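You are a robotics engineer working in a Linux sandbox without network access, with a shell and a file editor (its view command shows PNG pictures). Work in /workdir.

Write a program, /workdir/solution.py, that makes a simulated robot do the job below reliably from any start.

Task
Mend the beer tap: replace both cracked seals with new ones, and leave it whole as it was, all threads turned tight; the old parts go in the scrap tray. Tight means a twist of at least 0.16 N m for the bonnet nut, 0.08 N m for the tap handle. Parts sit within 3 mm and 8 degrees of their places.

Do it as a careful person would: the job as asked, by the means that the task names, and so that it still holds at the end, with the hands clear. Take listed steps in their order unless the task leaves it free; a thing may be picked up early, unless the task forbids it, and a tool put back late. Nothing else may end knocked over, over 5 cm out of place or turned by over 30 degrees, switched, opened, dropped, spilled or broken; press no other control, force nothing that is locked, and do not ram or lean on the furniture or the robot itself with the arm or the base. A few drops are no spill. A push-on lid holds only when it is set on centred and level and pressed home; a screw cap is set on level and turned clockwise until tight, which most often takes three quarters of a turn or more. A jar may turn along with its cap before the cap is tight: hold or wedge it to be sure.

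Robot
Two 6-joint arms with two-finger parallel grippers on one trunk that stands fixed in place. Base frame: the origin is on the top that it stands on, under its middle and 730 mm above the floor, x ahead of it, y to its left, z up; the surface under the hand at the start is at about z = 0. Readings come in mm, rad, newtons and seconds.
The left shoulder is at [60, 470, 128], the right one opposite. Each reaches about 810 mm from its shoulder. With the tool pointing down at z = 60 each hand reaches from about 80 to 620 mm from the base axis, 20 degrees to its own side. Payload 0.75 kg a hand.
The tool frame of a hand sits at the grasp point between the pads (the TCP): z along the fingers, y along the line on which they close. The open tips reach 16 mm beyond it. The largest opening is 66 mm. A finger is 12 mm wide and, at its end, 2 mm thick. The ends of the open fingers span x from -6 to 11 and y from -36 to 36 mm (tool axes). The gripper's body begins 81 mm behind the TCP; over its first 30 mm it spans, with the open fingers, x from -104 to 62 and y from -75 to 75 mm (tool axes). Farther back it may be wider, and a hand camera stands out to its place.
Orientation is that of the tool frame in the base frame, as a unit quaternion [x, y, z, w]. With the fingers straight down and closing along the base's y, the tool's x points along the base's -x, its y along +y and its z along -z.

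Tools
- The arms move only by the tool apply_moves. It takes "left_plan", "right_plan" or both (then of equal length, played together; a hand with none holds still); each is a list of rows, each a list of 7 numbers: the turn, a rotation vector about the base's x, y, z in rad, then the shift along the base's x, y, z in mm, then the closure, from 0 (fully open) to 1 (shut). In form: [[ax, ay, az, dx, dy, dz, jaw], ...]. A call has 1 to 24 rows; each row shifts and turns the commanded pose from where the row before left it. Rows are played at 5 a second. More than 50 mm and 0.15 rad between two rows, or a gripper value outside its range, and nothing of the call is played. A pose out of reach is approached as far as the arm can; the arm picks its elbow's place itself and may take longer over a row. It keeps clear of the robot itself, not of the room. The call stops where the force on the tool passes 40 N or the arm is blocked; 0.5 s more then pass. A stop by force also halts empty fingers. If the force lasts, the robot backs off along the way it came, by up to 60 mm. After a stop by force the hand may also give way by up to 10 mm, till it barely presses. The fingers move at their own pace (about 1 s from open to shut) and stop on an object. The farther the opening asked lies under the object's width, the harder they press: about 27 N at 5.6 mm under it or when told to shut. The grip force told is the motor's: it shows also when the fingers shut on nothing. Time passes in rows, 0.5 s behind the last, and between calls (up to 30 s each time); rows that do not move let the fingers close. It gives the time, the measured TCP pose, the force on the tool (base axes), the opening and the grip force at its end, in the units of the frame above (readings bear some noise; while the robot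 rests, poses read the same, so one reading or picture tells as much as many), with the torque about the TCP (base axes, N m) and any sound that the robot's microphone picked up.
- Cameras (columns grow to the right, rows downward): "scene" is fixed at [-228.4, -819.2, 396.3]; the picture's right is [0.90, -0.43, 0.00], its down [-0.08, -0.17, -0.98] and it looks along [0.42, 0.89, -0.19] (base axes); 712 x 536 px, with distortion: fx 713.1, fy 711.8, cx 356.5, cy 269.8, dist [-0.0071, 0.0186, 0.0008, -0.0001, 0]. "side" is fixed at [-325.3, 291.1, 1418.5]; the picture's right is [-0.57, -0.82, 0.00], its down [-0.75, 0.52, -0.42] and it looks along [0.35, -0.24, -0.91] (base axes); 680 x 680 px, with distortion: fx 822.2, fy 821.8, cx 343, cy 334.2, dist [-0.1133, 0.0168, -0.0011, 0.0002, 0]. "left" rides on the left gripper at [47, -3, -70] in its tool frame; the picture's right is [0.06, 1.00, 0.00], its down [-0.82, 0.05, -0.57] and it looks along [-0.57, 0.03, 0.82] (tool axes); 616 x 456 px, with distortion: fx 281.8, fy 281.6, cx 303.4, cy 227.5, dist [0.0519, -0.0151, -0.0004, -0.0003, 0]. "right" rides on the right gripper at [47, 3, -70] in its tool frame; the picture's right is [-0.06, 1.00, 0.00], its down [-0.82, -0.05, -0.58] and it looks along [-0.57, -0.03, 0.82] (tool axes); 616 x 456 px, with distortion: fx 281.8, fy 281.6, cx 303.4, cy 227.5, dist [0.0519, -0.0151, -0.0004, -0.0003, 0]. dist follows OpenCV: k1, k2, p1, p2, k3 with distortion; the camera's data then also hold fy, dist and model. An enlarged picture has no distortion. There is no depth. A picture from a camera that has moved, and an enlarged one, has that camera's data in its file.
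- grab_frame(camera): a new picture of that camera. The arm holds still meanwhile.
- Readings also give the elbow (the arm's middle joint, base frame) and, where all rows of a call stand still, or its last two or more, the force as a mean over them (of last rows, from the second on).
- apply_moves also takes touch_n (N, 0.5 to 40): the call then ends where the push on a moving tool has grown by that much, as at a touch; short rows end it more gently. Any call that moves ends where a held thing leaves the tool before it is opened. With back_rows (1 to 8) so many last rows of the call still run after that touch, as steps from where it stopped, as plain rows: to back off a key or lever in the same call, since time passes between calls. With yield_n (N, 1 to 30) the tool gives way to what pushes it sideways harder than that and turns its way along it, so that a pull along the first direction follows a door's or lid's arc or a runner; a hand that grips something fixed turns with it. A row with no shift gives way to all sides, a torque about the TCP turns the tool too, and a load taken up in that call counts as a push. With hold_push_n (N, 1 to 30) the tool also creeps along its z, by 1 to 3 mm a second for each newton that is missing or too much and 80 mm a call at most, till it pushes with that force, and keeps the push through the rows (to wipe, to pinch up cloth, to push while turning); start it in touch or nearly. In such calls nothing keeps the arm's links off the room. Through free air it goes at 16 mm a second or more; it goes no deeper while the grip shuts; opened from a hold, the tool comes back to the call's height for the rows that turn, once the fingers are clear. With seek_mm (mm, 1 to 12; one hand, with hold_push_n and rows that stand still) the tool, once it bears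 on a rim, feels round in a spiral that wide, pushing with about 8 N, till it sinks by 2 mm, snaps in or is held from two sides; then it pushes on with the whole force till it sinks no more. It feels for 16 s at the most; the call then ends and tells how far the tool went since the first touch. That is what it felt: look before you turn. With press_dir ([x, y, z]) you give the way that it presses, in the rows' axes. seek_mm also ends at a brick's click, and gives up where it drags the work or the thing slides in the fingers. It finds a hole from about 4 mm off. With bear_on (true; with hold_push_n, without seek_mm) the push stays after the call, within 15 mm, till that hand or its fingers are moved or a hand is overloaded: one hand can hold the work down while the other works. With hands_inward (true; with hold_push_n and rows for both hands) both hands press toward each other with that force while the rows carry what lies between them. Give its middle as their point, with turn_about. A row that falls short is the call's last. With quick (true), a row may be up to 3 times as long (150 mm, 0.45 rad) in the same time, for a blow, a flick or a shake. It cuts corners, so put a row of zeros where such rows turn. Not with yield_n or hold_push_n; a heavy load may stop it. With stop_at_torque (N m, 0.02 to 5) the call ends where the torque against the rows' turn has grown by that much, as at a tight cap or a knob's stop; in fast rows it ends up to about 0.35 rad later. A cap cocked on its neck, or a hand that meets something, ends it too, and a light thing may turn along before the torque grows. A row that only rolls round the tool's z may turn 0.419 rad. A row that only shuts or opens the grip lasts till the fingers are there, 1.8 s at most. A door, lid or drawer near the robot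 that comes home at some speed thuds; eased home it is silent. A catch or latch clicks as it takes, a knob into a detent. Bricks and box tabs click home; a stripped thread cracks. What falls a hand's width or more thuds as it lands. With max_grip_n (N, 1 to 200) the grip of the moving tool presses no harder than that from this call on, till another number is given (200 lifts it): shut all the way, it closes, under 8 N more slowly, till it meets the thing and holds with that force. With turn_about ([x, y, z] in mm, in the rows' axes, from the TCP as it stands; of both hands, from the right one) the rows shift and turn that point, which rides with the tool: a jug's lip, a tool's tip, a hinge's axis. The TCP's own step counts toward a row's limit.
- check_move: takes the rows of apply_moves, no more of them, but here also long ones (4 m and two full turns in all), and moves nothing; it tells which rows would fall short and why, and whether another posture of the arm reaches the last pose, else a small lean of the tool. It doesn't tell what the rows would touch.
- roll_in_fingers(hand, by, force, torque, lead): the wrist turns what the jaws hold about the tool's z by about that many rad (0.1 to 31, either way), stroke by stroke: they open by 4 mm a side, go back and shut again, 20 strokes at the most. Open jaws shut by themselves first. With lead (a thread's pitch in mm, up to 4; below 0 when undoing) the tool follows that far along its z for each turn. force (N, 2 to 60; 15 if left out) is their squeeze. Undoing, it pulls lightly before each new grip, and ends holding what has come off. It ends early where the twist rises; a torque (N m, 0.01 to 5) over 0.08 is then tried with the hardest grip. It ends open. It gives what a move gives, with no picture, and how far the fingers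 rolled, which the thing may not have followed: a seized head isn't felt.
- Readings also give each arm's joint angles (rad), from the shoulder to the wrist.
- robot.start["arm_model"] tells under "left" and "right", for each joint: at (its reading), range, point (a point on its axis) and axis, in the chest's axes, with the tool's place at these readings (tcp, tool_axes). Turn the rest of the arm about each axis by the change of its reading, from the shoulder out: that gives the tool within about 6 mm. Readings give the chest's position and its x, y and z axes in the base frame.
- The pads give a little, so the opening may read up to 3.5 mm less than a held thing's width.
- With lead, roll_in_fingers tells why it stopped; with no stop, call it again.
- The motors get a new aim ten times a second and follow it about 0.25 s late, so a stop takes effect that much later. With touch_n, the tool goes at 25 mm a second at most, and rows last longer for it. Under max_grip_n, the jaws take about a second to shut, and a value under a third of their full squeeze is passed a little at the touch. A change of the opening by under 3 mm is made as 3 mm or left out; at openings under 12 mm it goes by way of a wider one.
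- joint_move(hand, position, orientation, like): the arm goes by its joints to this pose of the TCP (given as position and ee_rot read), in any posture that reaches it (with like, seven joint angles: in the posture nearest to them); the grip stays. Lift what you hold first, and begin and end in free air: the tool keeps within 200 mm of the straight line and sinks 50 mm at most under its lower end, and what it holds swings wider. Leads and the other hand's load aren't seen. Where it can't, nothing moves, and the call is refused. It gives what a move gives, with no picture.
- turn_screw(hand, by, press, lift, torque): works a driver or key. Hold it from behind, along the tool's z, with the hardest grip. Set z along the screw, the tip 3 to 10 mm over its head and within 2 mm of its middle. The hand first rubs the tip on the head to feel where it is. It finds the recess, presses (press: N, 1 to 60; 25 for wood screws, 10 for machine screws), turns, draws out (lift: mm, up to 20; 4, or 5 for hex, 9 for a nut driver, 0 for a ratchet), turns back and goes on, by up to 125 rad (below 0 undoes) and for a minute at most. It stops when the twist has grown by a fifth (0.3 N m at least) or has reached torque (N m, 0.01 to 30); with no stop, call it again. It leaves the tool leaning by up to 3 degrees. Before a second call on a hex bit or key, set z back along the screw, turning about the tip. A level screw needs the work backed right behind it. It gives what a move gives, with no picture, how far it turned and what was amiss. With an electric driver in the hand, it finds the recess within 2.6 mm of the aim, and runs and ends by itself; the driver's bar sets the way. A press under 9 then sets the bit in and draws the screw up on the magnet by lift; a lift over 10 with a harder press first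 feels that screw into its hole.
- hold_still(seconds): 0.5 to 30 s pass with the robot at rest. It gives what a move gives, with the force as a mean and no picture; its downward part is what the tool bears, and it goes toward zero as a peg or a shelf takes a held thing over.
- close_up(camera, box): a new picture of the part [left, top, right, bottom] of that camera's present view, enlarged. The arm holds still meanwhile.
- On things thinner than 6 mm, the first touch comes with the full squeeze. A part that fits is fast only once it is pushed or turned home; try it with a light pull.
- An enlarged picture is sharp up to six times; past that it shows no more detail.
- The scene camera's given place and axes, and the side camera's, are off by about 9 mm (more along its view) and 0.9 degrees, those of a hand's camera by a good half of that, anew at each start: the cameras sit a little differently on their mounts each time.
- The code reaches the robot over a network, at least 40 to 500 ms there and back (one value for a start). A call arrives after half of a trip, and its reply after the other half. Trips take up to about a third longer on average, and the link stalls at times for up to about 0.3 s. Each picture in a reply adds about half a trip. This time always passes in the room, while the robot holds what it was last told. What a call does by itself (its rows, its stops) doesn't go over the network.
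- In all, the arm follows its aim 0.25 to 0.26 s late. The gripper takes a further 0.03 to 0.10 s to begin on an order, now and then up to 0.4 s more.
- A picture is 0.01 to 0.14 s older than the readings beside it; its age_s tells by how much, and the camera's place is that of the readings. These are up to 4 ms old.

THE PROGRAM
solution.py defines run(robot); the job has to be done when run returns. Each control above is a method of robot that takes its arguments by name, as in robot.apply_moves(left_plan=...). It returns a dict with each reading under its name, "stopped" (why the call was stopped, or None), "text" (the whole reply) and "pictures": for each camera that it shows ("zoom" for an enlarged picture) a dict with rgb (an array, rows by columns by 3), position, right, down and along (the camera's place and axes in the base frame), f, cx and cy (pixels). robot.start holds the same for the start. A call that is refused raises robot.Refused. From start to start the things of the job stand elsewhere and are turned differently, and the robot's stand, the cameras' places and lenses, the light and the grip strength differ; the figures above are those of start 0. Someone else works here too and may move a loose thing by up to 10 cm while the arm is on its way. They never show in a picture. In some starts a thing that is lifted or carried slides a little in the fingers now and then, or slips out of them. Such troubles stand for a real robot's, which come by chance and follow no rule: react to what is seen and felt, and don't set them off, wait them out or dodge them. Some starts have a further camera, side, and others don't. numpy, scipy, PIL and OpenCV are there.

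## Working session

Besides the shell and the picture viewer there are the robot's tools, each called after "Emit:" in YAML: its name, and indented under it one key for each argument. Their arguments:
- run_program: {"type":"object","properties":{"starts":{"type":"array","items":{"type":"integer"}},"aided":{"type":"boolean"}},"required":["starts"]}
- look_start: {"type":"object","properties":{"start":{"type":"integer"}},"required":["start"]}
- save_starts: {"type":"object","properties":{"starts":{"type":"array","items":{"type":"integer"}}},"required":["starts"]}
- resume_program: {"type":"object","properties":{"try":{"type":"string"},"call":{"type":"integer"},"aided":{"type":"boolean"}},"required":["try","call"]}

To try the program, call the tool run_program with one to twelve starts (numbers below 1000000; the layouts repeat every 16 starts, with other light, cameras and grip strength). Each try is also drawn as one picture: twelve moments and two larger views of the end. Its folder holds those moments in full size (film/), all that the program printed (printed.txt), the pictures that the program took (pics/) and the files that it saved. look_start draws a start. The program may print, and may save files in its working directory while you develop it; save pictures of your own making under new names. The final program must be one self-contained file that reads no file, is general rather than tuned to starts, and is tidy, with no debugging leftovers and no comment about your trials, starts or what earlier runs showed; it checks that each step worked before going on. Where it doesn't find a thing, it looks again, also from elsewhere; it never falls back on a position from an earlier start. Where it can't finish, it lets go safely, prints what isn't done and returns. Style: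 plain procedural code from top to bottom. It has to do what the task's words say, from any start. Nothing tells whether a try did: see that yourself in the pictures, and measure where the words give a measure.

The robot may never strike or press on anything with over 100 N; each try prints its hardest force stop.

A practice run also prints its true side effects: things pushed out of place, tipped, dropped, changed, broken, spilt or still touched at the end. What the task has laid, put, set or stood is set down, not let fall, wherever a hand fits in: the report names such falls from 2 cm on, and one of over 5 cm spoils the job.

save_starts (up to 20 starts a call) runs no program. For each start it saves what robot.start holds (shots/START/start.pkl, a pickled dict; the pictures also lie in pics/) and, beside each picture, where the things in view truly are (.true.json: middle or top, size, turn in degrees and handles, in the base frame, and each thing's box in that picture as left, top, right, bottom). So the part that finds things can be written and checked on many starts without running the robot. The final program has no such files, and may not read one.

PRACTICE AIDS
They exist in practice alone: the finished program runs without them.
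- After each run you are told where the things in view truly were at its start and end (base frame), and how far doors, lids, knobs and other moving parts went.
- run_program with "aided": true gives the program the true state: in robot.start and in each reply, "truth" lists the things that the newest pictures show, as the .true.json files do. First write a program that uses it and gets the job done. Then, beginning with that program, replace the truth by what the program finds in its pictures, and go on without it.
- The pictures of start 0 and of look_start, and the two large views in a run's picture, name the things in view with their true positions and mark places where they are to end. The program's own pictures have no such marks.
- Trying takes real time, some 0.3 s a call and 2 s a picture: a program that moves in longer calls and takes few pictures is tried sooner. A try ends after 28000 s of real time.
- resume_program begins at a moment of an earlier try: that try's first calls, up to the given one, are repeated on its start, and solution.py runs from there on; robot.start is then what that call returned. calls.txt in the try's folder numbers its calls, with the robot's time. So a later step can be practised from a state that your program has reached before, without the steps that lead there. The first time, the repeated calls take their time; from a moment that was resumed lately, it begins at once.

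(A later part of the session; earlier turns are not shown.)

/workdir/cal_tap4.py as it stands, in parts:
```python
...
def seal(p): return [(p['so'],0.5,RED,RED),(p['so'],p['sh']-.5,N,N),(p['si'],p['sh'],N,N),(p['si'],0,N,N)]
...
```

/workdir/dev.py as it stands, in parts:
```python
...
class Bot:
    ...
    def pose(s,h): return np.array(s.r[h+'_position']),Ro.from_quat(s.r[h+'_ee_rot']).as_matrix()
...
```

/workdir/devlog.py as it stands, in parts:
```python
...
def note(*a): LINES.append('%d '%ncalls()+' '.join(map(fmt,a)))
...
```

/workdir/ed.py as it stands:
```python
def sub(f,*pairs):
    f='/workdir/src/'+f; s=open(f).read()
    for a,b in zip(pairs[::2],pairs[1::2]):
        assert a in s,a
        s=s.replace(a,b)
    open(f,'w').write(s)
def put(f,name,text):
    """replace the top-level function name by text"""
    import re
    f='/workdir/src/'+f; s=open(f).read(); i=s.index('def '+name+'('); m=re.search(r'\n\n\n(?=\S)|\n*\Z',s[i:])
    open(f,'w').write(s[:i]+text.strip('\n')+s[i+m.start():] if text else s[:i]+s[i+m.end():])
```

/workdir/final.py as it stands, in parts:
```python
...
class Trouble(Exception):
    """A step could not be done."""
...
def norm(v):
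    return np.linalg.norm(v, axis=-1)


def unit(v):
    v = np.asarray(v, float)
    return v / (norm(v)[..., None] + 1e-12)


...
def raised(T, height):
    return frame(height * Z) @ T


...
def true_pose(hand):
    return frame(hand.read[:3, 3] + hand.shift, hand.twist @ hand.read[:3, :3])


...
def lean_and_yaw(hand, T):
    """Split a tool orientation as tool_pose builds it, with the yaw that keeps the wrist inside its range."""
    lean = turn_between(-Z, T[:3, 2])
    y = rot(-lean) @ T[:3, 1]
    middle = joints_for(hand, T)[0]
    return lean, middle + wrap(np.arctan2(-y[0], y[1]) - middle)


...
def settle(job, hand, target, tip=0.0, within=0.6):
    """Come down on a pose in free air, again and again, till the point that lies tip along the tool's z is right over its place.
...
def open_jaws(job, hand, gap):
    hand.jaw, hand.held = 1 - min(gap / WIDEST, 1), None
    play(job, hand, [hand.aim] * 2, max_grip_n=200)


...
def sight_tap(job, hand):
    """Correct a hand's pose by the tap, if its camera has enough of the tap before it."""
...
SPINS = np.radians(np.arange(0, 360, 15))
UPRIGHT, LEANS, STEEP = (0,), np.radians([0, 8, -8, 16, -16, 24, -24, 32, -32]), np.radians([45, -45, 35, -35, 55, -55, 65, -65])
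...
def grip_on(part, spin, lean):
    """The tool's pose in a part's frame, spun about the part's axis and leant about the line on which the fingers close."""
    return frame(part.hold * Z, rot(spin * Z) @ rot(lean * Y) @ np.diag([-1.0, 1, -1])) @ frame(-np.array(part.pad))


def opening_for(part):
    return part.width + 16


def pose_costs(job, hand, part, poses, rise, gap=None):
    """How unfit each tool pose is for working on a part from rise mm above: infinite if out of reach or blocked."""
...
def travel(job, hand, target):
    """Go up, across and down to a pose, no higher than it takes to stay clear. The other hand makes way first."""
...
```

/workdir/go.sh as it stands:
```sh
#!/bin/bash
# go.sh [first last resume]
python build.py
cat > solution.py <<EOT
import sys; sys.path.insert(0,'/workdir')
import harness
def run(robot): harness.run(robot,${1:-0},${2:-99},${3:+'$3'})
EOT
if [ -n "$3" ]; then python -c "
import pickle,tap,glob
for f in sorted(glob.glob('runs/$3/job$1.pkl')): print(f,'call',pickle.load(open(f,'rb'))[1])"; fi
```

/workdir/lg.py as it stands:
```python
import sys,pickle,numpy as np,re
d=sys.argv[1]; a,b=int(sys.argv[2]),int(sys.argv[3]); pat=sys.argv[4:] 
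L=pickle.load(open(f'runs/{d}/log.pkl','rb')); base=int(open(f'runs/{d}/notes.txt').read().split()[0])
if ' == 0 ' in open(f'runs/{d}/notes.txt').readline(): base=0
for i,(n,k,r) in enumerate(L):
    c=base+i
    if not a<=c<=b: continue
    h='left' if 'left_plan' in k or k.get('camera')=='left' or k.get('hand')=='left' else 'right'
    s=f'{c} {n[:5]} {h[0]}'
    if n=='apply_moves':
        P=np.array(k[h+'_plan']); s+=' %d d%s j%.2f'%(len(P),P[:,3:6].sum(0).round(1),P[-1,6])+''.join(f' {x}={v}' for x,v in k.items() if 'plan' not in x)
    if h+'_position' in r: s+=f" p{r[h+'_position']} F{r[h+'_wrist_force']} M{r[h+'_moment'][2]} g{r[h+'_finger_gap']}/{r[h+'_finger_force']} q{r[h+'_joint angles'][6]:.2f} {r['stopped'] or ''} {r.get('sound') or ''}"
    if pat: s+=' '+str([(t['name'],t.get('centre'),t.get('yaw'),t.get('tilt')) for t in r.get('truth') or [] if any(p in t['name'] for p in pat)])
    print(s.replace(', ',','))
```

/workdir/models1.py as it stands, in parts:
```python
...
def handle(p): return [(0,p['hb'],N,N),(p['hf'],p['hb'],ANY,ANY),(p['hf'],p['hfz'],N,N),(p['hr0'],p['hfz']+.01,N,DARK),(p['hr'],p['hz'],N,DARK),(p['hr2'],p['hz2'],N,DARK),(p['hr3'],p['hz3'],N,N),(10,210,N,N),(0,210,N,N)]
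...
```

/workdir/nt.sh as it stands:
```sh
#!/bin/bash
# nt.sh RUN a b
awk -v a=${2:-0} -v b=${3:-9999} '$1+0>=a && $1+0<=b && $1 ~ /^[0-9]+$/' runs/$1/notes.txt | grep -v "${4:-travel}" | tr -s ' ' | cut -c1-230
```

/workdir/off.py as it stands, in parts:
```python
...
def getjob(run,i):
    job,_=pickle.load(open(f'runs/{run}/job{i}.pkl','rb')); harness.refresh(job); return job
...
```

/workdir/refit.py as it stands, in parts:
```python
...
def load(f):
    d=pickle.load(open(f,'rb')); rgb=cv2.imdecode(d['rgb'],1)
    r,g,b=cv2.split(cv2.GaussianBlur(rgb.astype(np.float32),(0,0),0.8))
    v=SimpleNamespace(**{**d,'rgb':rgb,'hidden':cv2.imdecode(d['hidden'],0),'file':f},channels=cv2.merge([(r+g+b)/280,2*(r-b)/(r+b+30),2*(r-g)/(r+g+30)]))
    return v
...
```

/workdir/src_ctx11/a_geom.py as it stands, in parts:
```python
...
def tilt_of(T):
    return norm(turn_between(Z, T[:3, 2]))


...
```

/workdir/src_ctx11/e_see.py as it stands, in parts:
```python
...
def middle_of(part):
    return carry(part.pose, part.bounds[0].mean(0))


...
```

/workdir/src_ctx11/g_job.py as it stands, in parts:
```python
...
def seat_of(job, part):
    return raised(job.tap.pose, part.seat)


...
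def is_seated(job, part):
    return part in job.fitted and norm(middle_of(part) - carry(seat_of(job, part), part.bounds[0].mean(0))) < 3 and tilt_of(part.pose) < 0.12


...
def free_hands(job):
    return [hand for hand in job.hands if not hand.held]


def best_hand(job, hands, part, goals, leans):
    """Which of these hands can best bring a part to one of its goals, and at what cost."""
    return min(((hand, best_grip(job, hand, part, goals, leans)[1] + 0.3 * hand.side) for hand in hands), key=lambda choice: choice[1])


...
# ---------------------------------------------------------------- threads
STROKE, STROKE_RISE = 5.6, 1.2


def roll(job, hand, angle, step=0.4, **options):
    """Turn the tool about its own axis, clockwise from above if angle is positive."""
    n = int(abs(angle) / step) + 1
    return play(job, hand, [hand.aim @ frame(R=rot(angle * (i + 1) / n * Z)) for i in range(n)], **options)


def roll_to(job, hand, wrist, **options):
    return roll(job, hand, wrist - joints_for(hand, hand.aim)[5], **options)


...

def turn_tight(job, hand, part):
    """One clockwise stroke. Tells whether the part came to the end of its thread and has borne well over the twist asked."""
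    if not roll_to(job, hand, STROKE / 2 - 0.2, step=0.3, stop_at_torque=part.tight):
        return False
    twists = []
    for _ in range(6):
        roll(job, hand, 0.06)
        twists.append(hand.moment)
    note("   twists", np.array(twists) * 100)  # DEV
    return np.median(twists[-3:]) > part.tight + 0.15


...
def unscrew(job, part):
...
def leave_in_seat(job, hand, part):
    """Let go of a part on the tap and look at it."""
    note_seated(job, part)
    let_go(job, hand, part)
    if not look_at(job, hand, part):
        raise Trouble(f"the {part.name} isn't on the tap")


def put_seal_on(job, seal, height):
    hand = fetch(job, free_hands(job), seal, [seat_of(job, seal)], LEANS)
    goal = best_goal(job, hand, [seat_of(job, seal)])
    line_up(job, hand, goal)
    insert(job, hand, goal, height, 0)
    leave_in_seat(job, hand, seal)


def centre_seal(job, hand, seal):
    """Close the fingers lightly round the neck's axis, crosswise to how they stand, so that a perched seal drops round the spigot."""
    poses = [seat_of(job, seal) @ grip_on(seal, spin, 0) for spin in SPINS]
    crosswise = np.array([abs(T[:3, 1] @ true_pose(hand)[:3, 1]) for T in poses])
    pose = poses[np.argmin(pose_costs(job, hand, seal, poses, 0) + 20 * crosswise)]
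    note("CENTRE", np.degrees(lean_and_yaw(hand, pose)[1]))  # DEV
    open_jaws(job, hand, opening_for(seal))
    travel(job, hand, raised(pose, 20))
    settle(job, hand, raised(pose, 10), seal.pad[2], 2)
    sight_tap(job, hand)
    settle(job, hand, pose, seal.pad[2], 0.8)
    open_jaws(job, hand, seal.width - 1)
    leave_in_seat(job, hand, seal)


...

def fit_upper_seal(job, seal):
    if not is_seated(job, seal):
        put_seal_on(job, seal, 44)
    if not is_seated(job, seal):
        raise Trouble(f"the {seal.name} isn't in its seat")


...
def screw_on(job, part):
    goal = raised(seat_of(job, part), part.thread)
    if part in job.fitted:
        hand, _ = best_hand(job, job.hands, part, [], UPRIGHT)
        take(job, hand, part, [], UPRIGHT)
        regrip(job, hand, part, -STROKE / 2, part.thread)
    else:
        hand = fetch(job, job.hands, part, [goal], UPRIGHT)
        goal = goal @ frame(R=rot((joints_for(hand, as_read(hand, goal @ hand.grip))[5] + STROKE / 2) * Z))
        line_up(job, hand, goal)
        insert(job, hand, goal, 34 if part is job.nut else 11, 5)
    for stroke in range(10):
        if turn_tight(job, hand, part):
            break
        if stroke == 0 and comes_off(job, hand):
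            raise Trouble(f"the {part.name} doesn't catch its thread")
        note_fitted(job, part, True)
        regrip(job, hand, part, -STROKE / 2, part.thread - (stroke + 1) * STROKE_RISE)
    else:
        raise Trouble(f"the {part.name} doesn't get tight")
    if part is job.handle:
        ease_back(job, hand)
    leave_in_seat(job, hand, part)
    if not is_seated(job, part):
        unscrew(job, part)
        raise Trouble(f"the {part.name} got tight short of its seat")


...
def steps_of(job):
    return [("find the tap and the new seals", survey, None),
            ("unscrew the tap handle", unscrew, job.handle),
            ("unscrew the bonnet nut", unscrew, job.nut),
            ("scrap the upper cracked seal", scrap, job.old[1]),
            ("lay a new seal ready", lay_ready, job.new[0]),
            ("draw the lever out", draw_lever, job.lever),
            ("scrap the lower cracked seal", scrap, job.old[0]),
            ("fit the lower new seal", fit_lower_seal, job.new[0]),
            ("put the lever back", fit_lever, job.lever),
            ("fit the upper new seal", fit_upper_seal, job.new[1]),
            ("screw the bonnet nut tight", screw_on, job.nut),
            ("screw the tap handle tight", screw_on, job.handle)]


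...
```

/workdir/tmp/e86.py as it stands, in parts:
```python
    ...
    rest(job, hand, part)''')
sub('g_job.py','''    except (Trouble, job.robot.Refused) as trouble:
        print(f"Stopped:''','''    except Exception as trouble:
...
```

```bash
cd /workdir && cat > tmp/nt2.py <<'EOF'
import pickle,glob,sys,re,os,numpy as np
for d in sorted(glob.glob('runs/06[6-9]*')+glob.glob('runs/07[0-5]*')):
    if not os.path.exists(d+'/job12.pkl'): continue
    N=open(d+'/notes.txt').read().split('\n')
    i0=[i for i,l in enumerate(N) if '== 11 ' in l]
    if not i0: continue
    seg=N[i0[0]:]
    tr=[l for l in seg if 'TRUTH' in l][-1]
    g=lambda n:(lambda m:m and np.array(m[1].split(','),float))(re.search(r'\('+n+r',([^)]*)\)',tr))
    nut,h,lv=g('et nut'),g('handle'),g(' lever')
    a=[l for l in seg if 'askew tap handle' in l][-1]; hand=[l.split()[2] for l in seg if 'TAKE' in l][-1]
    import tap; job=pickle.load(open(d+'/job12.pkl','rb'))[0]
    est=tap.middle_of(job.handle)[:2]-job.tap.pose[:2,3]
    t=[l.split('tap ')[1][:42] for l in seg if re.match(r'\s*\d+\s+tap ',l)][-1]
    print(d[5:],hand,nut is not None and nut[:2].astype(int),'true',None if h is None or nut is None else (h-nut)[[0,1,4]].astype(int),'est',est.round(1),round(np.degrees(tap.tilt_of(job.handle.pose)),1),max(map(float,a.split('[')[1].split(']')[0].split())),t)
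EOF
./py tmp/nt2.py; ./nt.sh 075_start73 655 735 'travel|down' | cut -c1-170; python lg.py 075_start73 684 735 | cut -c1-170
```

```text
066_start16 right [125 -50] true [ 0 -1  0] est [ 0.1 -0.5] 0.3 73.1 right 0.88 405 [-0.2 -0.1 -0.2] [-0.4 -0.1
066_start17 right [125   0] true [ 0 -1  0] est [ 0.1 -0.4] 0.2 71.3 right 0.87 409 [-0.1 0.4 -0.6] [-1.4 -0.4 
066_start21 left [225   0] true [-1  0  0] est [-0.3  0.6] 0.3 66.9 left 0.78 348 [0.2 0.3 0.9] [-0.2 -0.4 0.1
066_start24 right [125   0] true [1 0 0] est [ 0.9 -0.1] 0.4 63.0 right 0.85 411 [0.0 0.2 -0.1] [0.5 0.4 0.0
066_start25 right [175 -50] true [ 0 -1  0] est [ 0.4 -0.8] 0.1 67.7 right 0.76 342 [0.1 -0.3 -1.5] [-0.3 0.3 -
066_start26 left [275  50] true [0 0 0] est [0.2 0.1] 0.1 77.5 left 0.85 402 [0.4 0.3 0.6] [0.4 -0.1 0.2]
066_start27 left [175  50] true [0 0 0] est [0.5 0.4] 0.1 76.1 left 0.84 364 [0.2 0.5 -0.6] [0.6 -0.0 0.3
067_start34 right [175 -50] true [1 0 0] est [ 0.1 -0. ] 0.4 71.5 right 0.82 361 [3.6 -1.0 -0.8] [-0.3 -0.8 
067_start35 right [175   0] true [-1 -1  0] est [-0.6 -0.6] 0.6 74.3 right 0.86 409 [-0.2 0.2 -1.2] [-0.4 0.2 -
067_start38 right [275 -50] true [-1 -1  0] est [-0.7 -0.4] 0.1 72.8 right 0.79 363 [-0.1 0.0 0.0] [-0.1 -0.3 -
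067_start42 left [275  50] true [0 2 1] est [-0.   1.6] 0.6 71.0 left 0.80 408 [-0.0 0.4 0.1] [0.0 0.2 -0.1
067_start43 left [175  50] true [-1  1  0] est [0.2 1.5] 0.9 72.8 left 0.78 353 [0.9 -0.0 0.4] [-0.1 0.4 0.1
067_start45 left [275  50] true [0 1 0] est [-0.1  0.5] 0.4 66.2 left 0.80 372 [0.7 0.3 0.9] [0.3 0.3 0.0]
068_start19 right [175   0] true [0 0 0] est [-0.  0.] 0.2 65.4 right 0.87 402 [-0.0 -0.2 -0.0] [0.5 0.2 0
068_start36 right [175 -50] true [ 1 -1  0] est [ 0.  -0.1] 0.4 75.6 right 0.82 372 [-1.5 -0.1 -0.6] [-0.4 0.4 
068_start37 right [225   0] true [0 0 0] est [-0.5  0.1] 0.2 71.1 right 0.90 403 [0.5 0.1 -0.4] [-0.5 -0.1 0
068_start41 right [175 -50] true [0 0 0] est [-0.6  0.1] 0.1 63.7 right 0.84 370 [-0.1 -0.3 0.0] [-0.1 -0.1 
068_start49 right [125   0] true [ 0 -2  1] est [-0.3 -1.8] 1.0 71.3 right 0.71 306 [0.5 -0.3 -0.4] [0.2 0.3 -0
068_start58 left [275  50] true [0 1 0] est [0.6 0.8] 0.4 79.0 left 0.87 428 [-0.2 -0.0 0.3] [-0.0 -0.5 0
068_start59 left [175  50] true [-1  0  0] est [0.  0.6] 0.3 62.8 left 0.81 313 [0.7 0.4 1.4] [-0.4 0.4 0.3]
072_start60 left [175  50] true [-1  0  0] est [-0.1  0.1] 0.4 70.3 left 0.80 347 [1.1 0.0 0.6] [-0.8 0.4 0.0]
072_start62 right [175 -50] true [ 0 -2  1] est [ 0.1 -1.4] 0.5 73.8 right 0.74 318 [3.4 -0.9 -0.3] [-0.8 -0.4 
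072_start64 right [125 -50] true [-1 -2  1] est [-1. -2.] 1.1 77.7 right 0.72 317 [-0.1 -0.2 -0.1] [-0.5 0.0 
072_start65 right [125   0] true [0 0 0] est [ 0.  -0.1] 0.2 76.2 right 0.85 387 [-0.9 -0.1 -0.6] [0.1 0.0 -
072_start67 right [175   0] true [ 1 -2  1] est [ 0.3 -2.1] 0.9 75.6 right 0.73 325 [0.2 -0.6 -1.9] [-0.1 0.2 -
075_start61 left [275  50] true [0 0 0] est [-0.1  0.1] 0.4 61.6 left 0.84 367 [0.5 0.3 0.7] [-0.2 0.1 -0.1
075_start63 left [175  50] true [0 0 0] est [-0.   0.1] 0.2 72.3 left 0.86 362 [-0.1 -0.1 1.3] [0.6 0.2 0.2
075_start66 right [175 -50] true [ 0 -1  1] est [ 0.1 -1.4] 0.8 68.9 right 0.74 334 [0.1 -0.0 -0.9] [-0.1 0.1 -
075_start68 right [175 -50] true [0 0 0] est [-0.3 -0.3] 0.2 75.7 right 0.92 432 [-0.1 -0.7 -0.5] [-0.1 0.7 
075_start69 right [225   0] true [ 0 -1  0] est [-0.2 -0.6] 0.6 75.4 right 0.79 362 [0.4 0.0 -0.1] [-0.3 -0.3 0
075_start70 right [275 -50] true [ 0 -1  0] est [-0.2 -0.6] 0.4 65.4 right 0.82 378 [0.2 0.0 0.3] [-0.3 0.4 0.0
075_start71 right [125   0] true [ 0 -1  1] est [-0.7 -0.8] 0.8 77.5 right 0.79 368 [-0.4 0.1 0.6] [0.0 0.1 0.2
075_start72 right [125   0] true [ 0 -2  1] est [ 0.5 -2.5] 1.3 76.3 right 0.72 330 [0.0 0.2 0.2] [-0.5 0.5 0.1
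075_start73 right [175 -50] true [ 1 -2  1] est [ 0.3 -1.3] 0.9 76.2 right 0.73 326 [0.3 -0.4 -1.1] [0.5 0.1 -0
075_start74 left [275  50] true [-1  0  0] est [-0.1  0.5] 0.6 80.2 left 0.82 363 [1.5 -0.0 -0.2] [-0.3 0.1 -0
655 loose tap handle 0.75 [109.5 -148.4 1.7] 1 77111112121111
659 settled 1 [1.4 -0.5 0.7] lag [-1.1 -2.0 -7.6] [0.3 0.5 -1.7] elbow 1.89 [0.5 1.2 -1.0]
661 part tap handle 0.80 [0.1 -0.7 -0.1] [0.1 0.3 0.0]
662 settled 0 [0.1 -0.1 -0.4] lag [-1.0 -2.0 -7.8] [0.2 0.9 -1.7] elbow 1.92 [-0.2 0.7 -0.8]
664 gap 26.10
667 in hand 0.84 1 [0.7 -0.0 56.6] [0.2 0.8 -0.0]
667 travel right [172.7 -44.8 237.8] via [193.5 237.8] merit -0.69
671 ERR tap handle [-0.4 0.3 -1.3] tool [0.1 -0.5 1.3]
671 settled 1 [-0.1 -1.1 3.2] lag [-1.6 -3.8 1.1] [2.7 -0.9 -1.7] elbow 0.91 [2.1 -1.3 -1.1]
673 in hand 0.78 7 [1.1 0.3 56.6] [-0.1 0.6 0.0]
675 tap right 0.88 364 [-0.4 -0.5 3.3] [-0.2 -0.1 1.1]
677 ERR tap handle [0.1 -0.1 1.6] tool [-0.1 0.2 -1.6]
677 settled 1 [-0.0 0.4 0.3] lag [-2.0 -3.6 1.5] [3.3 -1.1 -1.7] elbow 1.06 [0.5 -0.1 -1.0]
677 down 11 [0.0 -0.4 10.7] 0.00
678 down 8 [0.2 -0.3 8.8] -0.70
679 down 5 [0.1 -0.5 5.4] -0.40
680 down 2 [-0.1 -1.2 1.7] -1.10
681 down 0.50 [-0.0 -1.1 0.7] 0.50
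682 down -1.00 [0.0 -1.0 0.7] -0.40
683 down -2.50 [0.1 -1.2 0.7] 2.70
684 down -4.00 [0.1 -1.0 0.7] 3.00
685 down -5.50 [0.1 -0.9 0.8] 3.50
686 down -7.00 [0.4 -0.6 0.8] 5.20
688 pull 8 0.10 -15.10 26.10
691 regrip -1.25 -1.25 [-1.5 -3.6]
696 regrip -1.95 -1.95 [-1.5 -4.3]
702 regrip -2.85 -5.35 [-1.9 -2.5]
708 regrip -2.65 -2.85 [-1.7 -3.2]
711 STOP right stopped in row 15 (right hand): the torque grew by the amount asked; the commanded pose is now the measured one
717 twists [-3.0 -3.0 11.0 17.0 31.0 41.0]
718 ease 0.22 0.02 0.24
719 ease 0.22 0.05 0.10
720 ease 0.22 0.08 0.03
721 ease 0.22 0.12 -0.02
722 ease 0.22 0.15 -0.03
723 ease 0.22 0.19 -0.03
724 ease 0.22 0.23 -0.06
728 tap right 0.73 326 [0.3 -0.4 -1.1] [0.5 0.1 -0.1]
730 askew tap handle [62.1 41.0 42.0 26.5 27.8 39.5 65.0 76.2 57.6] [0.4 -0.8 1.2] 0.85
730 TRUTH [(w seal,176,-50,113,23,1),( lever,176,-51,109,-92,1),(w seal,176,-51,93,-160,0),(et nut,175,-50,103,100,0),(handle,176,-52,175,75,1)]
730 travel right [230.0 -360.0 200.0] via [251.6 245.0] merit 0.00
731 travel left [230.0 360.0 200.0] via [209.3 200.0] merit 0.00
732 travel right [230.0 -360.0 200.0] via [210.4 200.0] merit 0.00
684 apply r 2 d[ 0.   0.  -1.5] j1.00 p[172.4,-43.4,198.8] F[2.6,14.1,7.6] M0.01 g26.1/33.8 q-2.81  
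685 apply r 2 d[ 0.   0.  -1.5] j1.00 p[172.3,-43.5,198.9] F[4.0,13.0,8.1] M0.02 g26.1/33.0 q-2.80  
686 apply r 2 d[ 0.   0.  -1.5] j1.00 p[172.4,-43.4,198.9] F[3.4,12.4,9.8] M-0.02 g26.1/33.3 q-2.80  
687 apply r 18 d[0. 0. 0.] j1.00 stop_at_torque=0.08 p[171.8,-46.3,198.3] F[-2.1,-13.3,-6.0] M0.08 g26.1/32.8 q2.56  
688 apply r 3 d[0. 0. 8.] j1.00 p[172.1,-45.8,198.4] F[-2.4,-12.4,-15.1] M0.03 g26.1/33.0 q2.56  
689 apply r 2 d[ 0.  0. -8.] j1.00 p[171.4,-44.2,198.0] F[1.5,7.8,7.4] M-0.03 g26.1/32.8 q2.56  
690 apply r 2 d[0. 0. 0.] j0.43 max_grip_n=200 p[170.4,-43.4,196.4] F[1.2,8.0,5.4] M-0.05 g37.0/0.1 q2.56  
691 apply r 14 d[0. 0. 0.] j0.43 p[171.3,-45.5,198.5] F[-3.0,-13.3,-5.7] M0.0 g37.0/0.1 q-2.85  
692 apply r 2 d[0. 0. 0.] j1.00 max_grip_n=30 p[171.6,-45.3,198.7] F[-0.9,-6.9,0.3] M0.06 g26.2/32.7 q-2.85  
693 apply r 2 d[0. 0. 0.] j1.00 max_grip_n=30 p[171.7,-45.3,198.7] F[-1.3,-6.8,0.3] M0.02 g26.2/33.2 q-2.85  
694 apply r 18 d[0. 0. 0.] j1.00 stop_at_torque=0.08 p[171.8,-45.8,197.9] F[-3.8,-10.6,-1.2] M0.03 g26.2/32.4 q2.55  
695 apply r 2 d[0. 0. 0.] j0.43 max_grip_n=200 p[171.9,-45.7,198.0] F[-2.0,-9.7,-4.0] M0.03 g37.2/0.1 q2.56  
696 apply r 14 d[0. 0. 0.] j0.43 p[171.3,-46.2,198.0] F[-2.9,-12.8,-5.0] M0.04 g37.2/0.0 q-2.85  
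697 apply r 2 d[0. 0. 0.] j1.00 max_grip_n=30 p[171.3,-46.0,197.9] F[-2.5,-10.2,0.8] M-0.02 g26.2/32.9 q-2.85  
698 apply r 2 d[0. 0. 0.] j1.00 max_grip_n=30 p[171.3,-45.9,197.9] F[-2.7,-10.1,-0.4] M0.04 g26.2/32.6 q-2.85  
699 apply r 19 d[0. 0. 0.] j1.00 stop_at_torque=0.08 p[172.0,-46.5,197.0] F[-3.0,-13.7,-0.6] M0.03 g26.2/32.6 q2.56  
700 apply r 2 d[0. 0. 0.] j0.43 max_grip_n=200 p[171.9,-46.0,197.2] F[-1.9,-11.8,-5.4] M0.03 g37.2/0.0 q2.56  
701 apply r 14 d[0. 0. 0.] j0.43 p[170.5,-46.0,197.7] F[-2.4,-12.7,-5.7] M0.04 g37.2/0.1 q-2.84  
702 apply r 3 d[ 0.  0. -2.] j0.43 p[170.9,-44.4,200.2] F[0.6,2.6,5.1] M-0.05 g37.2/0.1 q-2.85  
703 apply r 2 d[0. 0. 0.] j1.00 max_grip_n=30 p[170.9,-44.3,199.9] F[-0.1,1.0,6.4] M-0.04 g26.8/32.6 q-2.85  
704 apply r 2 d[0. 0. 0.] j1.00 max_grip_n=30 p[170.9,-44.3,199.9] F[0.3,1.2,6.4] M0.02 g26.8/33.1 q-2.85  
705 apply r 18 d[0. 0. 0.] j1.00 stop_at_torque=0.08 p[172.6,-45.9,198.8] F[-1.9,-10.8,-0.6] M0.05 g26.7/32.8 q2.55  
706 apply r 2 d[0. 0. 0.] j0.43 max_grip_n=200 p[172.1,-45.1,196.6] F[-1.8,-8.3,-2.0] M-0.04 g37.6/0.1 q2.57  
707 apply r 14 d[0. 0. 0.] j0.43 p[170.8,-46.0,196.3] F[-2.3,-11.8,-4.2] M-0.03 g37.6/0.0 q-2.84  
708 apply r 3 d[ 0.   0.  -1.9] j0.43 p[171.1,-45.1,196.5] F[0.4,4.7,4.9] M-0.04 g37.6/0.1 q-2.85  
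709 apply r 2 d[0. 0. 0.] j1.00 max_grip_n=30 p[171.2,-44.8,195.3] F[1.9,7.8,7.0] M-0.02 g26.2/33.0 q-2.85  
710 apply r 2 d[0. 0. 0.] j1.00 max_grip_n=30 p[171.2,-44.8,195.3] F[2.1,7.5,6.5] M0.0 g26.2/33.2 q-2.85  
711 apply r 18 d[0. 0. 0.] j1.00 stop_at_torque=0.08 p[173.8,-44.4,194.8] F[0.7,7.9,4.2] M-0.02 g26.1/33.8 q0.99 stopped in row 15 (right hand): the torque grew by the am
712 apply r 1 d[0. 0. 0.] j1.00 p[174.1,-44.5,194.5] F[1.7,6.6,2.4] M-0.03 g26.1/32.3 q1.04  
713 apply r 1 d[0. 0. 0.] j1.00 p[174.2,-44.6,194.6] F[1.7,9.6,4.1] M-0.03 g26.1/33.3 q1.10  
714 apply r 1 d[0. 0. 0.] j1.00 p[174.3,-44.8,194.7] F[1.2,9.3,6.0] M0.11 g26.1/33.6 q1.15  
715 apply r 1 d[0. 0. 0.] j1.00 p[174.5,-45.0,194.7] F[3.2,12.4,8.3] M0.17 g26.1/32.6 q1.20  
716 apply r 1 d[0. 0. 0.] j1.00 p[174.7,-45.1,194.7] F[2.3,12.3,7.2] M0.31 g26.1/32.9 q1.24  
717 apply r 1 d[0. 0. 0.] j1.00 p[174.4,-44.7,194.7] F[2.2,7.3,4.0] M0.41 g26.2/33.0 q1.31  
718 apply r 1 d[0. 0. 0.] j1.00 p[174.3,-44.6,194.7] F[1.1,3.7,1.2] M0.24 g26.1/33.1 q1.29  
719 apply r 1 d[0. 0. 0.] j1.00 p[174.2,-44.5,194.7] F[0.2,6.2,2.5] M0.1 g26.1/33.1 q1.26  
720 apply r 1 d[0. 0. 0.] j1.00 p[174.1,-44.4,194.7] F[0.9,7.0,2.1] M0.03 g26.1/33.3 q1.23  
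721 apply r 1 d[0. 0. 0.] j1.00 p[174.1,-44.4,194.6] F[1.2,8.1,3.6] M-0.02 g26.1/32.2 q1.19  
722 apply r 1 d[0. 0. 0.] j1.00 p[174.1,-44.3,194.6] F[1.5,7.9,4.0] M-0.03 g26.1/33.4 q1.16  
723 apply r 1 d[0. 0. 0.] j1.00 p[174.0,-44.3,194.6] F[0.9,7.8,3.2] M-0.03 g26.1/33.1 q1.12  
724 apply r 1 d[0. 0. 0.] j1.00 p[174.0,-44.4,194.6] F[1.4,6.8,3.4] M-0.06 g26.1/32.5 q1.07  
725 apply r 2 d[0. 0. 0.] j0.40 max_grip_n=200 p[176.2,-45.0,194.6] F[1.4,7.7,3.3] M-0.07 g39.1/0.1 q1.07  
726 apply r 6 d[ 0.4 -4.2 60.5] j0.40 p[176.8,-46.1,246.4] F[0.3,4.8,-4.7] M0.03 g39.1/0.1 q1.08  
727 hold_ r p[176.9,-46.1,247.0] F[0.9,5.4,-3.3] M0.07 g39.1/0.0 q1.08  
728 close r
729 hold_ r p[176.9,-46.1,247.9] F[1.0,5.8,-2.4] M0.07 g39.1/0.0 q1.08  
730 close r
731 apply r 14 d[  53.4 -311.4  -56.5] j0.40 p[231.5,-361.5,206.9] F[5.4,4.8,5.4] M-0.03 g39.1/0.1 q0.58  
732 apply l 6 d[ 2.  1. -1.] j0.44 p[228.3,350.9,211.2] F[-1.4,1.4,2.0] M-0.05 g36.9/0.1 q0.54  
733 apply r 6 d[0. 0. 0.] j0.40 p[231.6,-361.4,206.2] F[5.9,3.4,5.1] M0.03 g39.1/0.0 q0.59  
```

```bash
cd /workdir && python - <<'EOF'
import cv2,numpy as np
ims=[cv2.resize(cv2.imread(f'runs/076_start103/pics/{n}_zoom.png'),(420,311)) for n in (313,315,322)]
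cv2.imwrite('tmp/m.png',np.hstack(ims))
EOF
```

```text
(no output)
```

View /workdir/tmp/m.png

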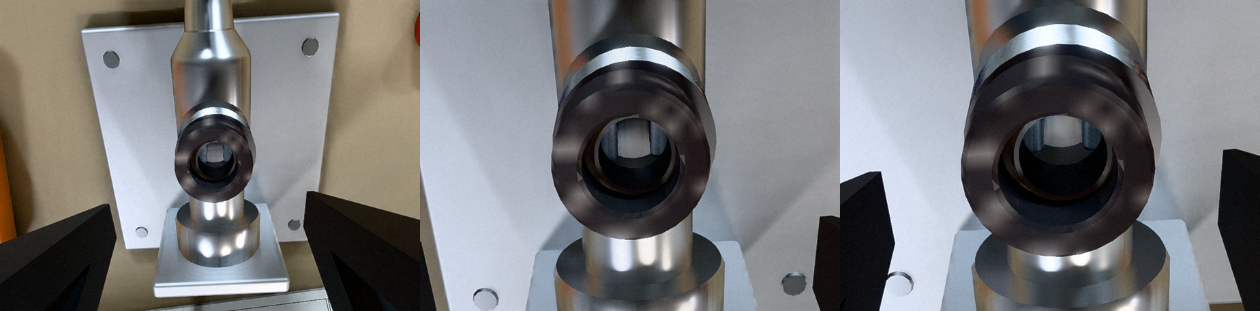

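```bash
cd /workdir && python - <<'EOF'
import cv2,numpy as np
ims=[cv2.resize(cv2.imread(f'runs/076_start103/pics/{n}_zoom.png'),(420,311)) for n in (341,350,355)]
cv2.imwrite('tmp/m.png',np.hstack(ims))
EOF
```

```text
(no output)
```

View /workdir/tmp/m.png

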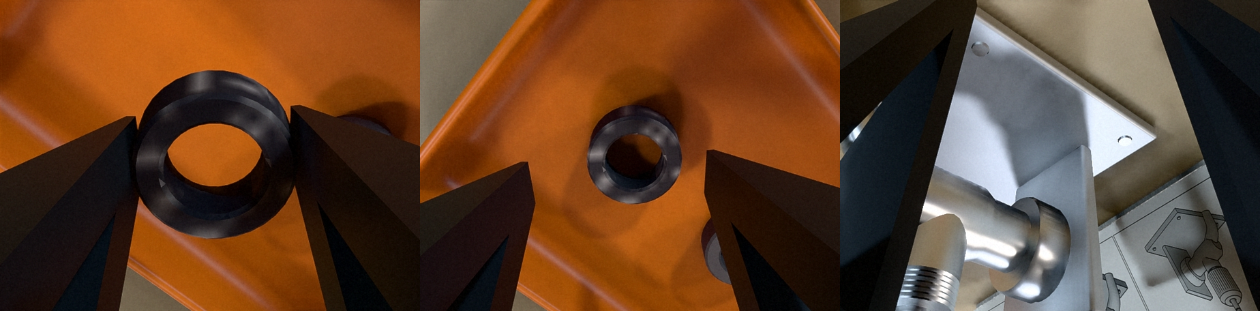

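```bash
cd /workdir && for s in 108 109 106; do ls runs/076_start$s/pics | grep png | sed 's/_zoom.png//' | sort -n | tr '\n' ' '; echo; done; python - <<'EOF'
import cv2,numpy as np,glob,re
def fs(run,k):
    F=sorted(glob.glob(f'runs/{run}/pics/*_zoom.png'),key=lambda f:int(re.findall(r'(\d+)_zoom',f)[0]))[-k:]
    ims=[]
    for f in F:
        im=cv2.resize(cv2.imread(f),(320,237)); cv2.putText(im,re.findall(r'(\d+)_zoom',f)[0],(4,20),0,0.7,(0,255,255),2); ims.append(im)
    return np.vstack([np.hstack(ims[i:i+4]) for i in range(0,k,4)])
cv2.imwrite('tmp/m.png',fs('076_start108',12))
EOF
```

```text
000_left.png 000_right.png 000_scene.png 000_side.png 006 008 012 015 019 024 026 030 033 037 044 049 055 057 063 065 125 131 141 146 148 153 156 209 213 222 226 231 233 239 242 254 259 268 274 276 281 283 290 295 299 301 306 309 356 360 370 375 382 408 414 416 427 429 435 446 448 454 456 458 479 481 486 491 502 506 508 530 532 536 541 550 554 556 618 620 624 630 637 642 644 719 721 728 730 734 736 741 743 777 779 
000_left.png 000_right.png 000_scene.png 000_side.png 006 008 012 016 019 024 027 031 035 038 045 051 056 059 066 069 128 134 145 147 152 154 159 161 217 221 233 238 242 244 251 253 266 271 281 286 288 294 296 307 311 315 317 323 325 362 366 375 381 388 408 413 415 427 429 436 447 449 455 457 459 478 480 485 490 500 504 506 536 538 543 549 555 559 561 622 624 629 631 637 639 643 649 657 663 665 727 729 
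000_left.png 000_right.png 000_scene.png 000_side.png 006 008 012 015 019 024 027 030 034 037 045 051 053 058 061 068 070 125 131 140 145 147 152 154 210 214 223 227 232 234 241 244 248 253 255 261 263 273 278 288 293 295 301 303 317 321 326 328 334 336 360 365 370 379 383 385 391 402 409 411 427 429 437 448 450 456 458 460 473 479 481 511 513 518 523 533 535 542 544 549 553 555 561 565 567 572 575 577 584 586 598 602 607 628 632 634 658 660 664 670 677 681 683 740 742 746 753 761 766 768 824 826 
```

View /workdir/tmp/m.png

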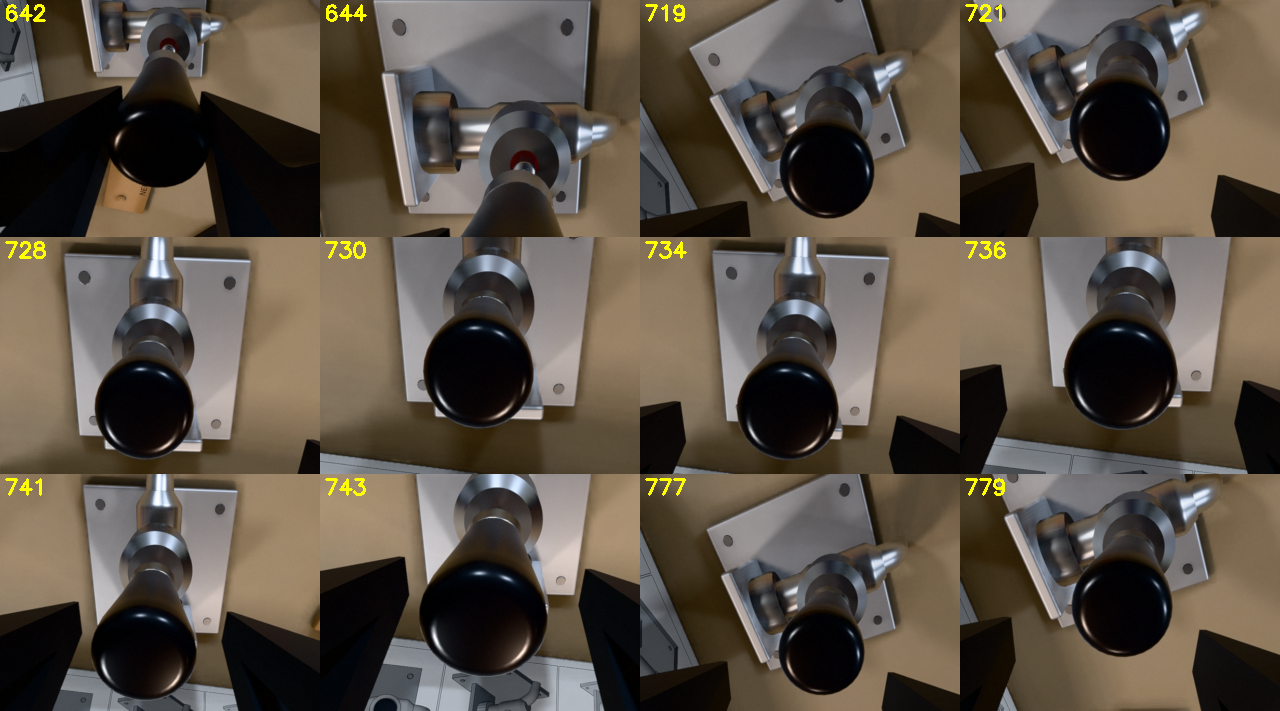

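```bash
cd /workdir && cat > tmp/e87.py <<'EOF'
from ed import *
s=open('src/g_job.py').read()
a=s.index('def centre_seal'); b=s.index('def fit_upper_seal')
s=s[:a]+'''def centre(job, hand, part, way):
    """Push a part on the tap to the middle: close the fingers lightly round the neck's axis, as nearly along this way as they can."""
    poses = [seat_of(job, part) @ grip_on(part, spin, 0) for spin in SPINS]
    astray = np.array([norm(np.cross(T[:3, 1], way)) for T in poses])
    pose = poses[np.argmin(pose_costs(job, hand, part, poses, 0) + 20 * astray)]
    note("CENTRE", np.degrees(lean_and_yaw(hand, pose)[1]), way)  # DEV
    open_jaws(job, hand, opening_for(part))
    travel(job, hand, raised(pose, 20))
    settle(job, hand, raised(pose, 10), part.pad[2], 2)
    sight_tap(job, hand)
    settle(job, hand, pose, part.pad[2], 0.8)
    open_jaws(job, hand, part.width - 1)
    leave_in_seat(job, hand, part)


def fit_lower_seal(job, seal):
    """The seal tends to perch on the spigot, and drops round it when it is centred crosswise to the last grip."""
    if seal not in job.fitted:
        put_seal_on(job, seal, 9)
    hand = free_hands(job)[-1]
    for _ in range(4):
        centre(job, hand, seal, np.cross(true_pose(hand)[:3, 1], Z))
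        if is_seated(job, seal):
            return
    raise Trouble(f"the {seal.name} doesn't drop into its seat")


'''+s[b:]
open('src/g_job.py','w').write(s)
put('g_job.py','turn_tight','''def turn_tight(job, hand, part):
    """One clockwise stroke. Returns the twist that the part has borne at the end of its thread, or 0 if it is not there yet."""
    if not roll_to(job, hand, STROKE / 2 - 0.2, step=0.3, stop_at_torque=part.tight):
        return 0.0
    twists = []
    for _ in range(6):
        roll(job, hand, 0.06)
        twists.append(hand.moment)
    note("   twists", np.array(twists) * 100)  # DEV
    return np.median(twists[-3:])
''')
sub('g_job.py','''        if turn_tight(job, hand, part):
            break
''','''        twist = turn_tight(job, hand, part)
        if twist > part.tight + TWIST_MARGIN:
            break
''','''STROKE, STROKE_RISE = 5.6, 1.2
''','''STROKE, STROKE_RISE = 5.6, 1.2
TWIST_MARGIN = 0.15  # N m, for the wrist's friction and the noise of its reading
''','''    if not is_seated(job, part):
        unscrew(job, part)
        raise Trouble(f"the {part.name} got tight short of its seat")
''','''    if part.pose[2, 3] > part.seat + 3:
        unscrew(job, part)
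        raise Trouble(f"the {part.name} got tight short of its seat")
    print(f"The {part.name} is tight, with a twist of {twist:.2f} N m.")


def straighten(job, handle):
    """The lever rocks a little, so that screwing can leave the handle leaning."""
    hand, _ = best_hand(job, job.hands, handle, [], UPRIGHT)
    for _ in range(5):
        lean = (middle_of(handle) - job.tap.pose[:3, 3]) * [1, 1, 0]
        note("   lean", lean)  # DEV
        if norm(lean) < 1.2:
            break
        centre(job, hand, handle, unit(lean))
    if not is_seated(job, handle):
        raise Trouble("the tap handle doesn't stand upright")
''','''            ("screw the tap handle tight", screw_on, job.handle)]''','''            ("screw the tap handle tight", screw_on, job.handle),
            ("stand the tap handle upright", straighten, job.handle)]''')
EOF
./py tmp/e87.py && ./go.sh 12 13 '075_start7*' && python undef.py; grep -n "centre_seal\|\bcentre\b" final.py | cut -c1-150
```

```text
runs/075_start70/job12.pkl call 645
runs/075_start71/job12.pkl call 648
runs/075_start72/job12.pkl call 831
runs/075_start73/job12.pkl call 730
runs/075_start74/job12.pkl call 706
unused top set()
100:def circle(centre, radius, kind, n, sign=1):
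103:    return np.column_stack([centre + radius * radial, np.cross(Z, radial), sign * radial, np.full(n, kind)])
272:    return view.f * cam[..., :2] / np.maximum(cam[..., 2:], 1.0) + view.centre
390:                           lag=np.zeros(6), jaw=0.0, held=None, grip=None, f=lens["f"], centre=np.array([lens["cx"], lens["cy"]]),
590:        uv = pixels(SimpleNamespace(pose=true_pose(hand) @ hand.mount, f=hand.f, centre=hand.centre), points)
604:    view = SimpleNamespace(pose=true_pose(hand) @ hand.mount, f=pic["f"], centre=np.array([pic["cx"], pic["cy"]]),
679:    blind = SimpleNamespace(pose=true_pose(hand) @ hand.mount, f=hand.f, centre=hand.centre, hidden=np.zeros(hand.size[::-1], np.uint8))
891:    ray = view.pose[:3, :3] @ [*((uv - view.centre) / view.f), 1]
1580:def centre(job, hand, part, way):
1600:        centre(job, hand, seal, np.cross(true_pose(hand)[:3, 1], Z))
1666:        centre(job, hand, handle, unit(lean))
```

```bash
cd /workdir && sed -i 's/def centre(job/def push_to_middle(job/; s/        centre(job, hand/        push_to_middle(job, hand/' src/g_job.py && sed -i 's/"""Push a part on the tap to the middle: close the fingers lightly round the neck.s axis, as nearly along this way as they can."""/"""Centre a part on the tap: close the fingers lightly round the neck'"'"'s axis, as nearly along this way as they can."""/' src/g_job.py && ./go.sh && python undef.py && grep -n -A1 "push_to_middle" final.py | cut -c1-170; cat > tmp/s5.py <<'EOF'
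from off import *
import tap
job=getjob('075_start72',12)
calls=[]
for f in ('open_jaws','travel','settle','sight_tap','leave_in_seat'):
    setattr(tap,f,lambda *a,f=f,**k: calls.append((f,[x[:3,[1,3]].T.round(1).tolist() for x in a if isinstance(x,np.ndarray)])))
straighten(job,job.handle); print(calls[:7])
EOF
./py tmp/s5.py
```

```text
unused top set()
1580:def push_to_middle(job, hand, part, way):
1581-    """Centre a part on the tap: close the fingers lightly round the neck's axis, as nearly along this way as they can."""
--
1600:        push_to_middle(job, hand, seal, np.cross(true_pose(hand)[:3, 1], Z))
1601-        if is_seated(job, seal):
--
1666:        push_to_middle(job, hand, handle, unit(lean))
1667-    if not is_seated(job, handle):
[('open_jaws', []), ('travel', [[[-0.3, 1.0, 0.0], [124.6, -3.6, 217.7]]]), ('settle', [[[-0.3, 1.0, 0.0], [124.6, -3.6, 207.7]]]), ('sight_tap', []), ('settle', [[[-0.3, 1.0, 0.0], [124.6, -3.6, 197.7]]]), ('open_jaws', []), ('leave_in_seat', [])]
```

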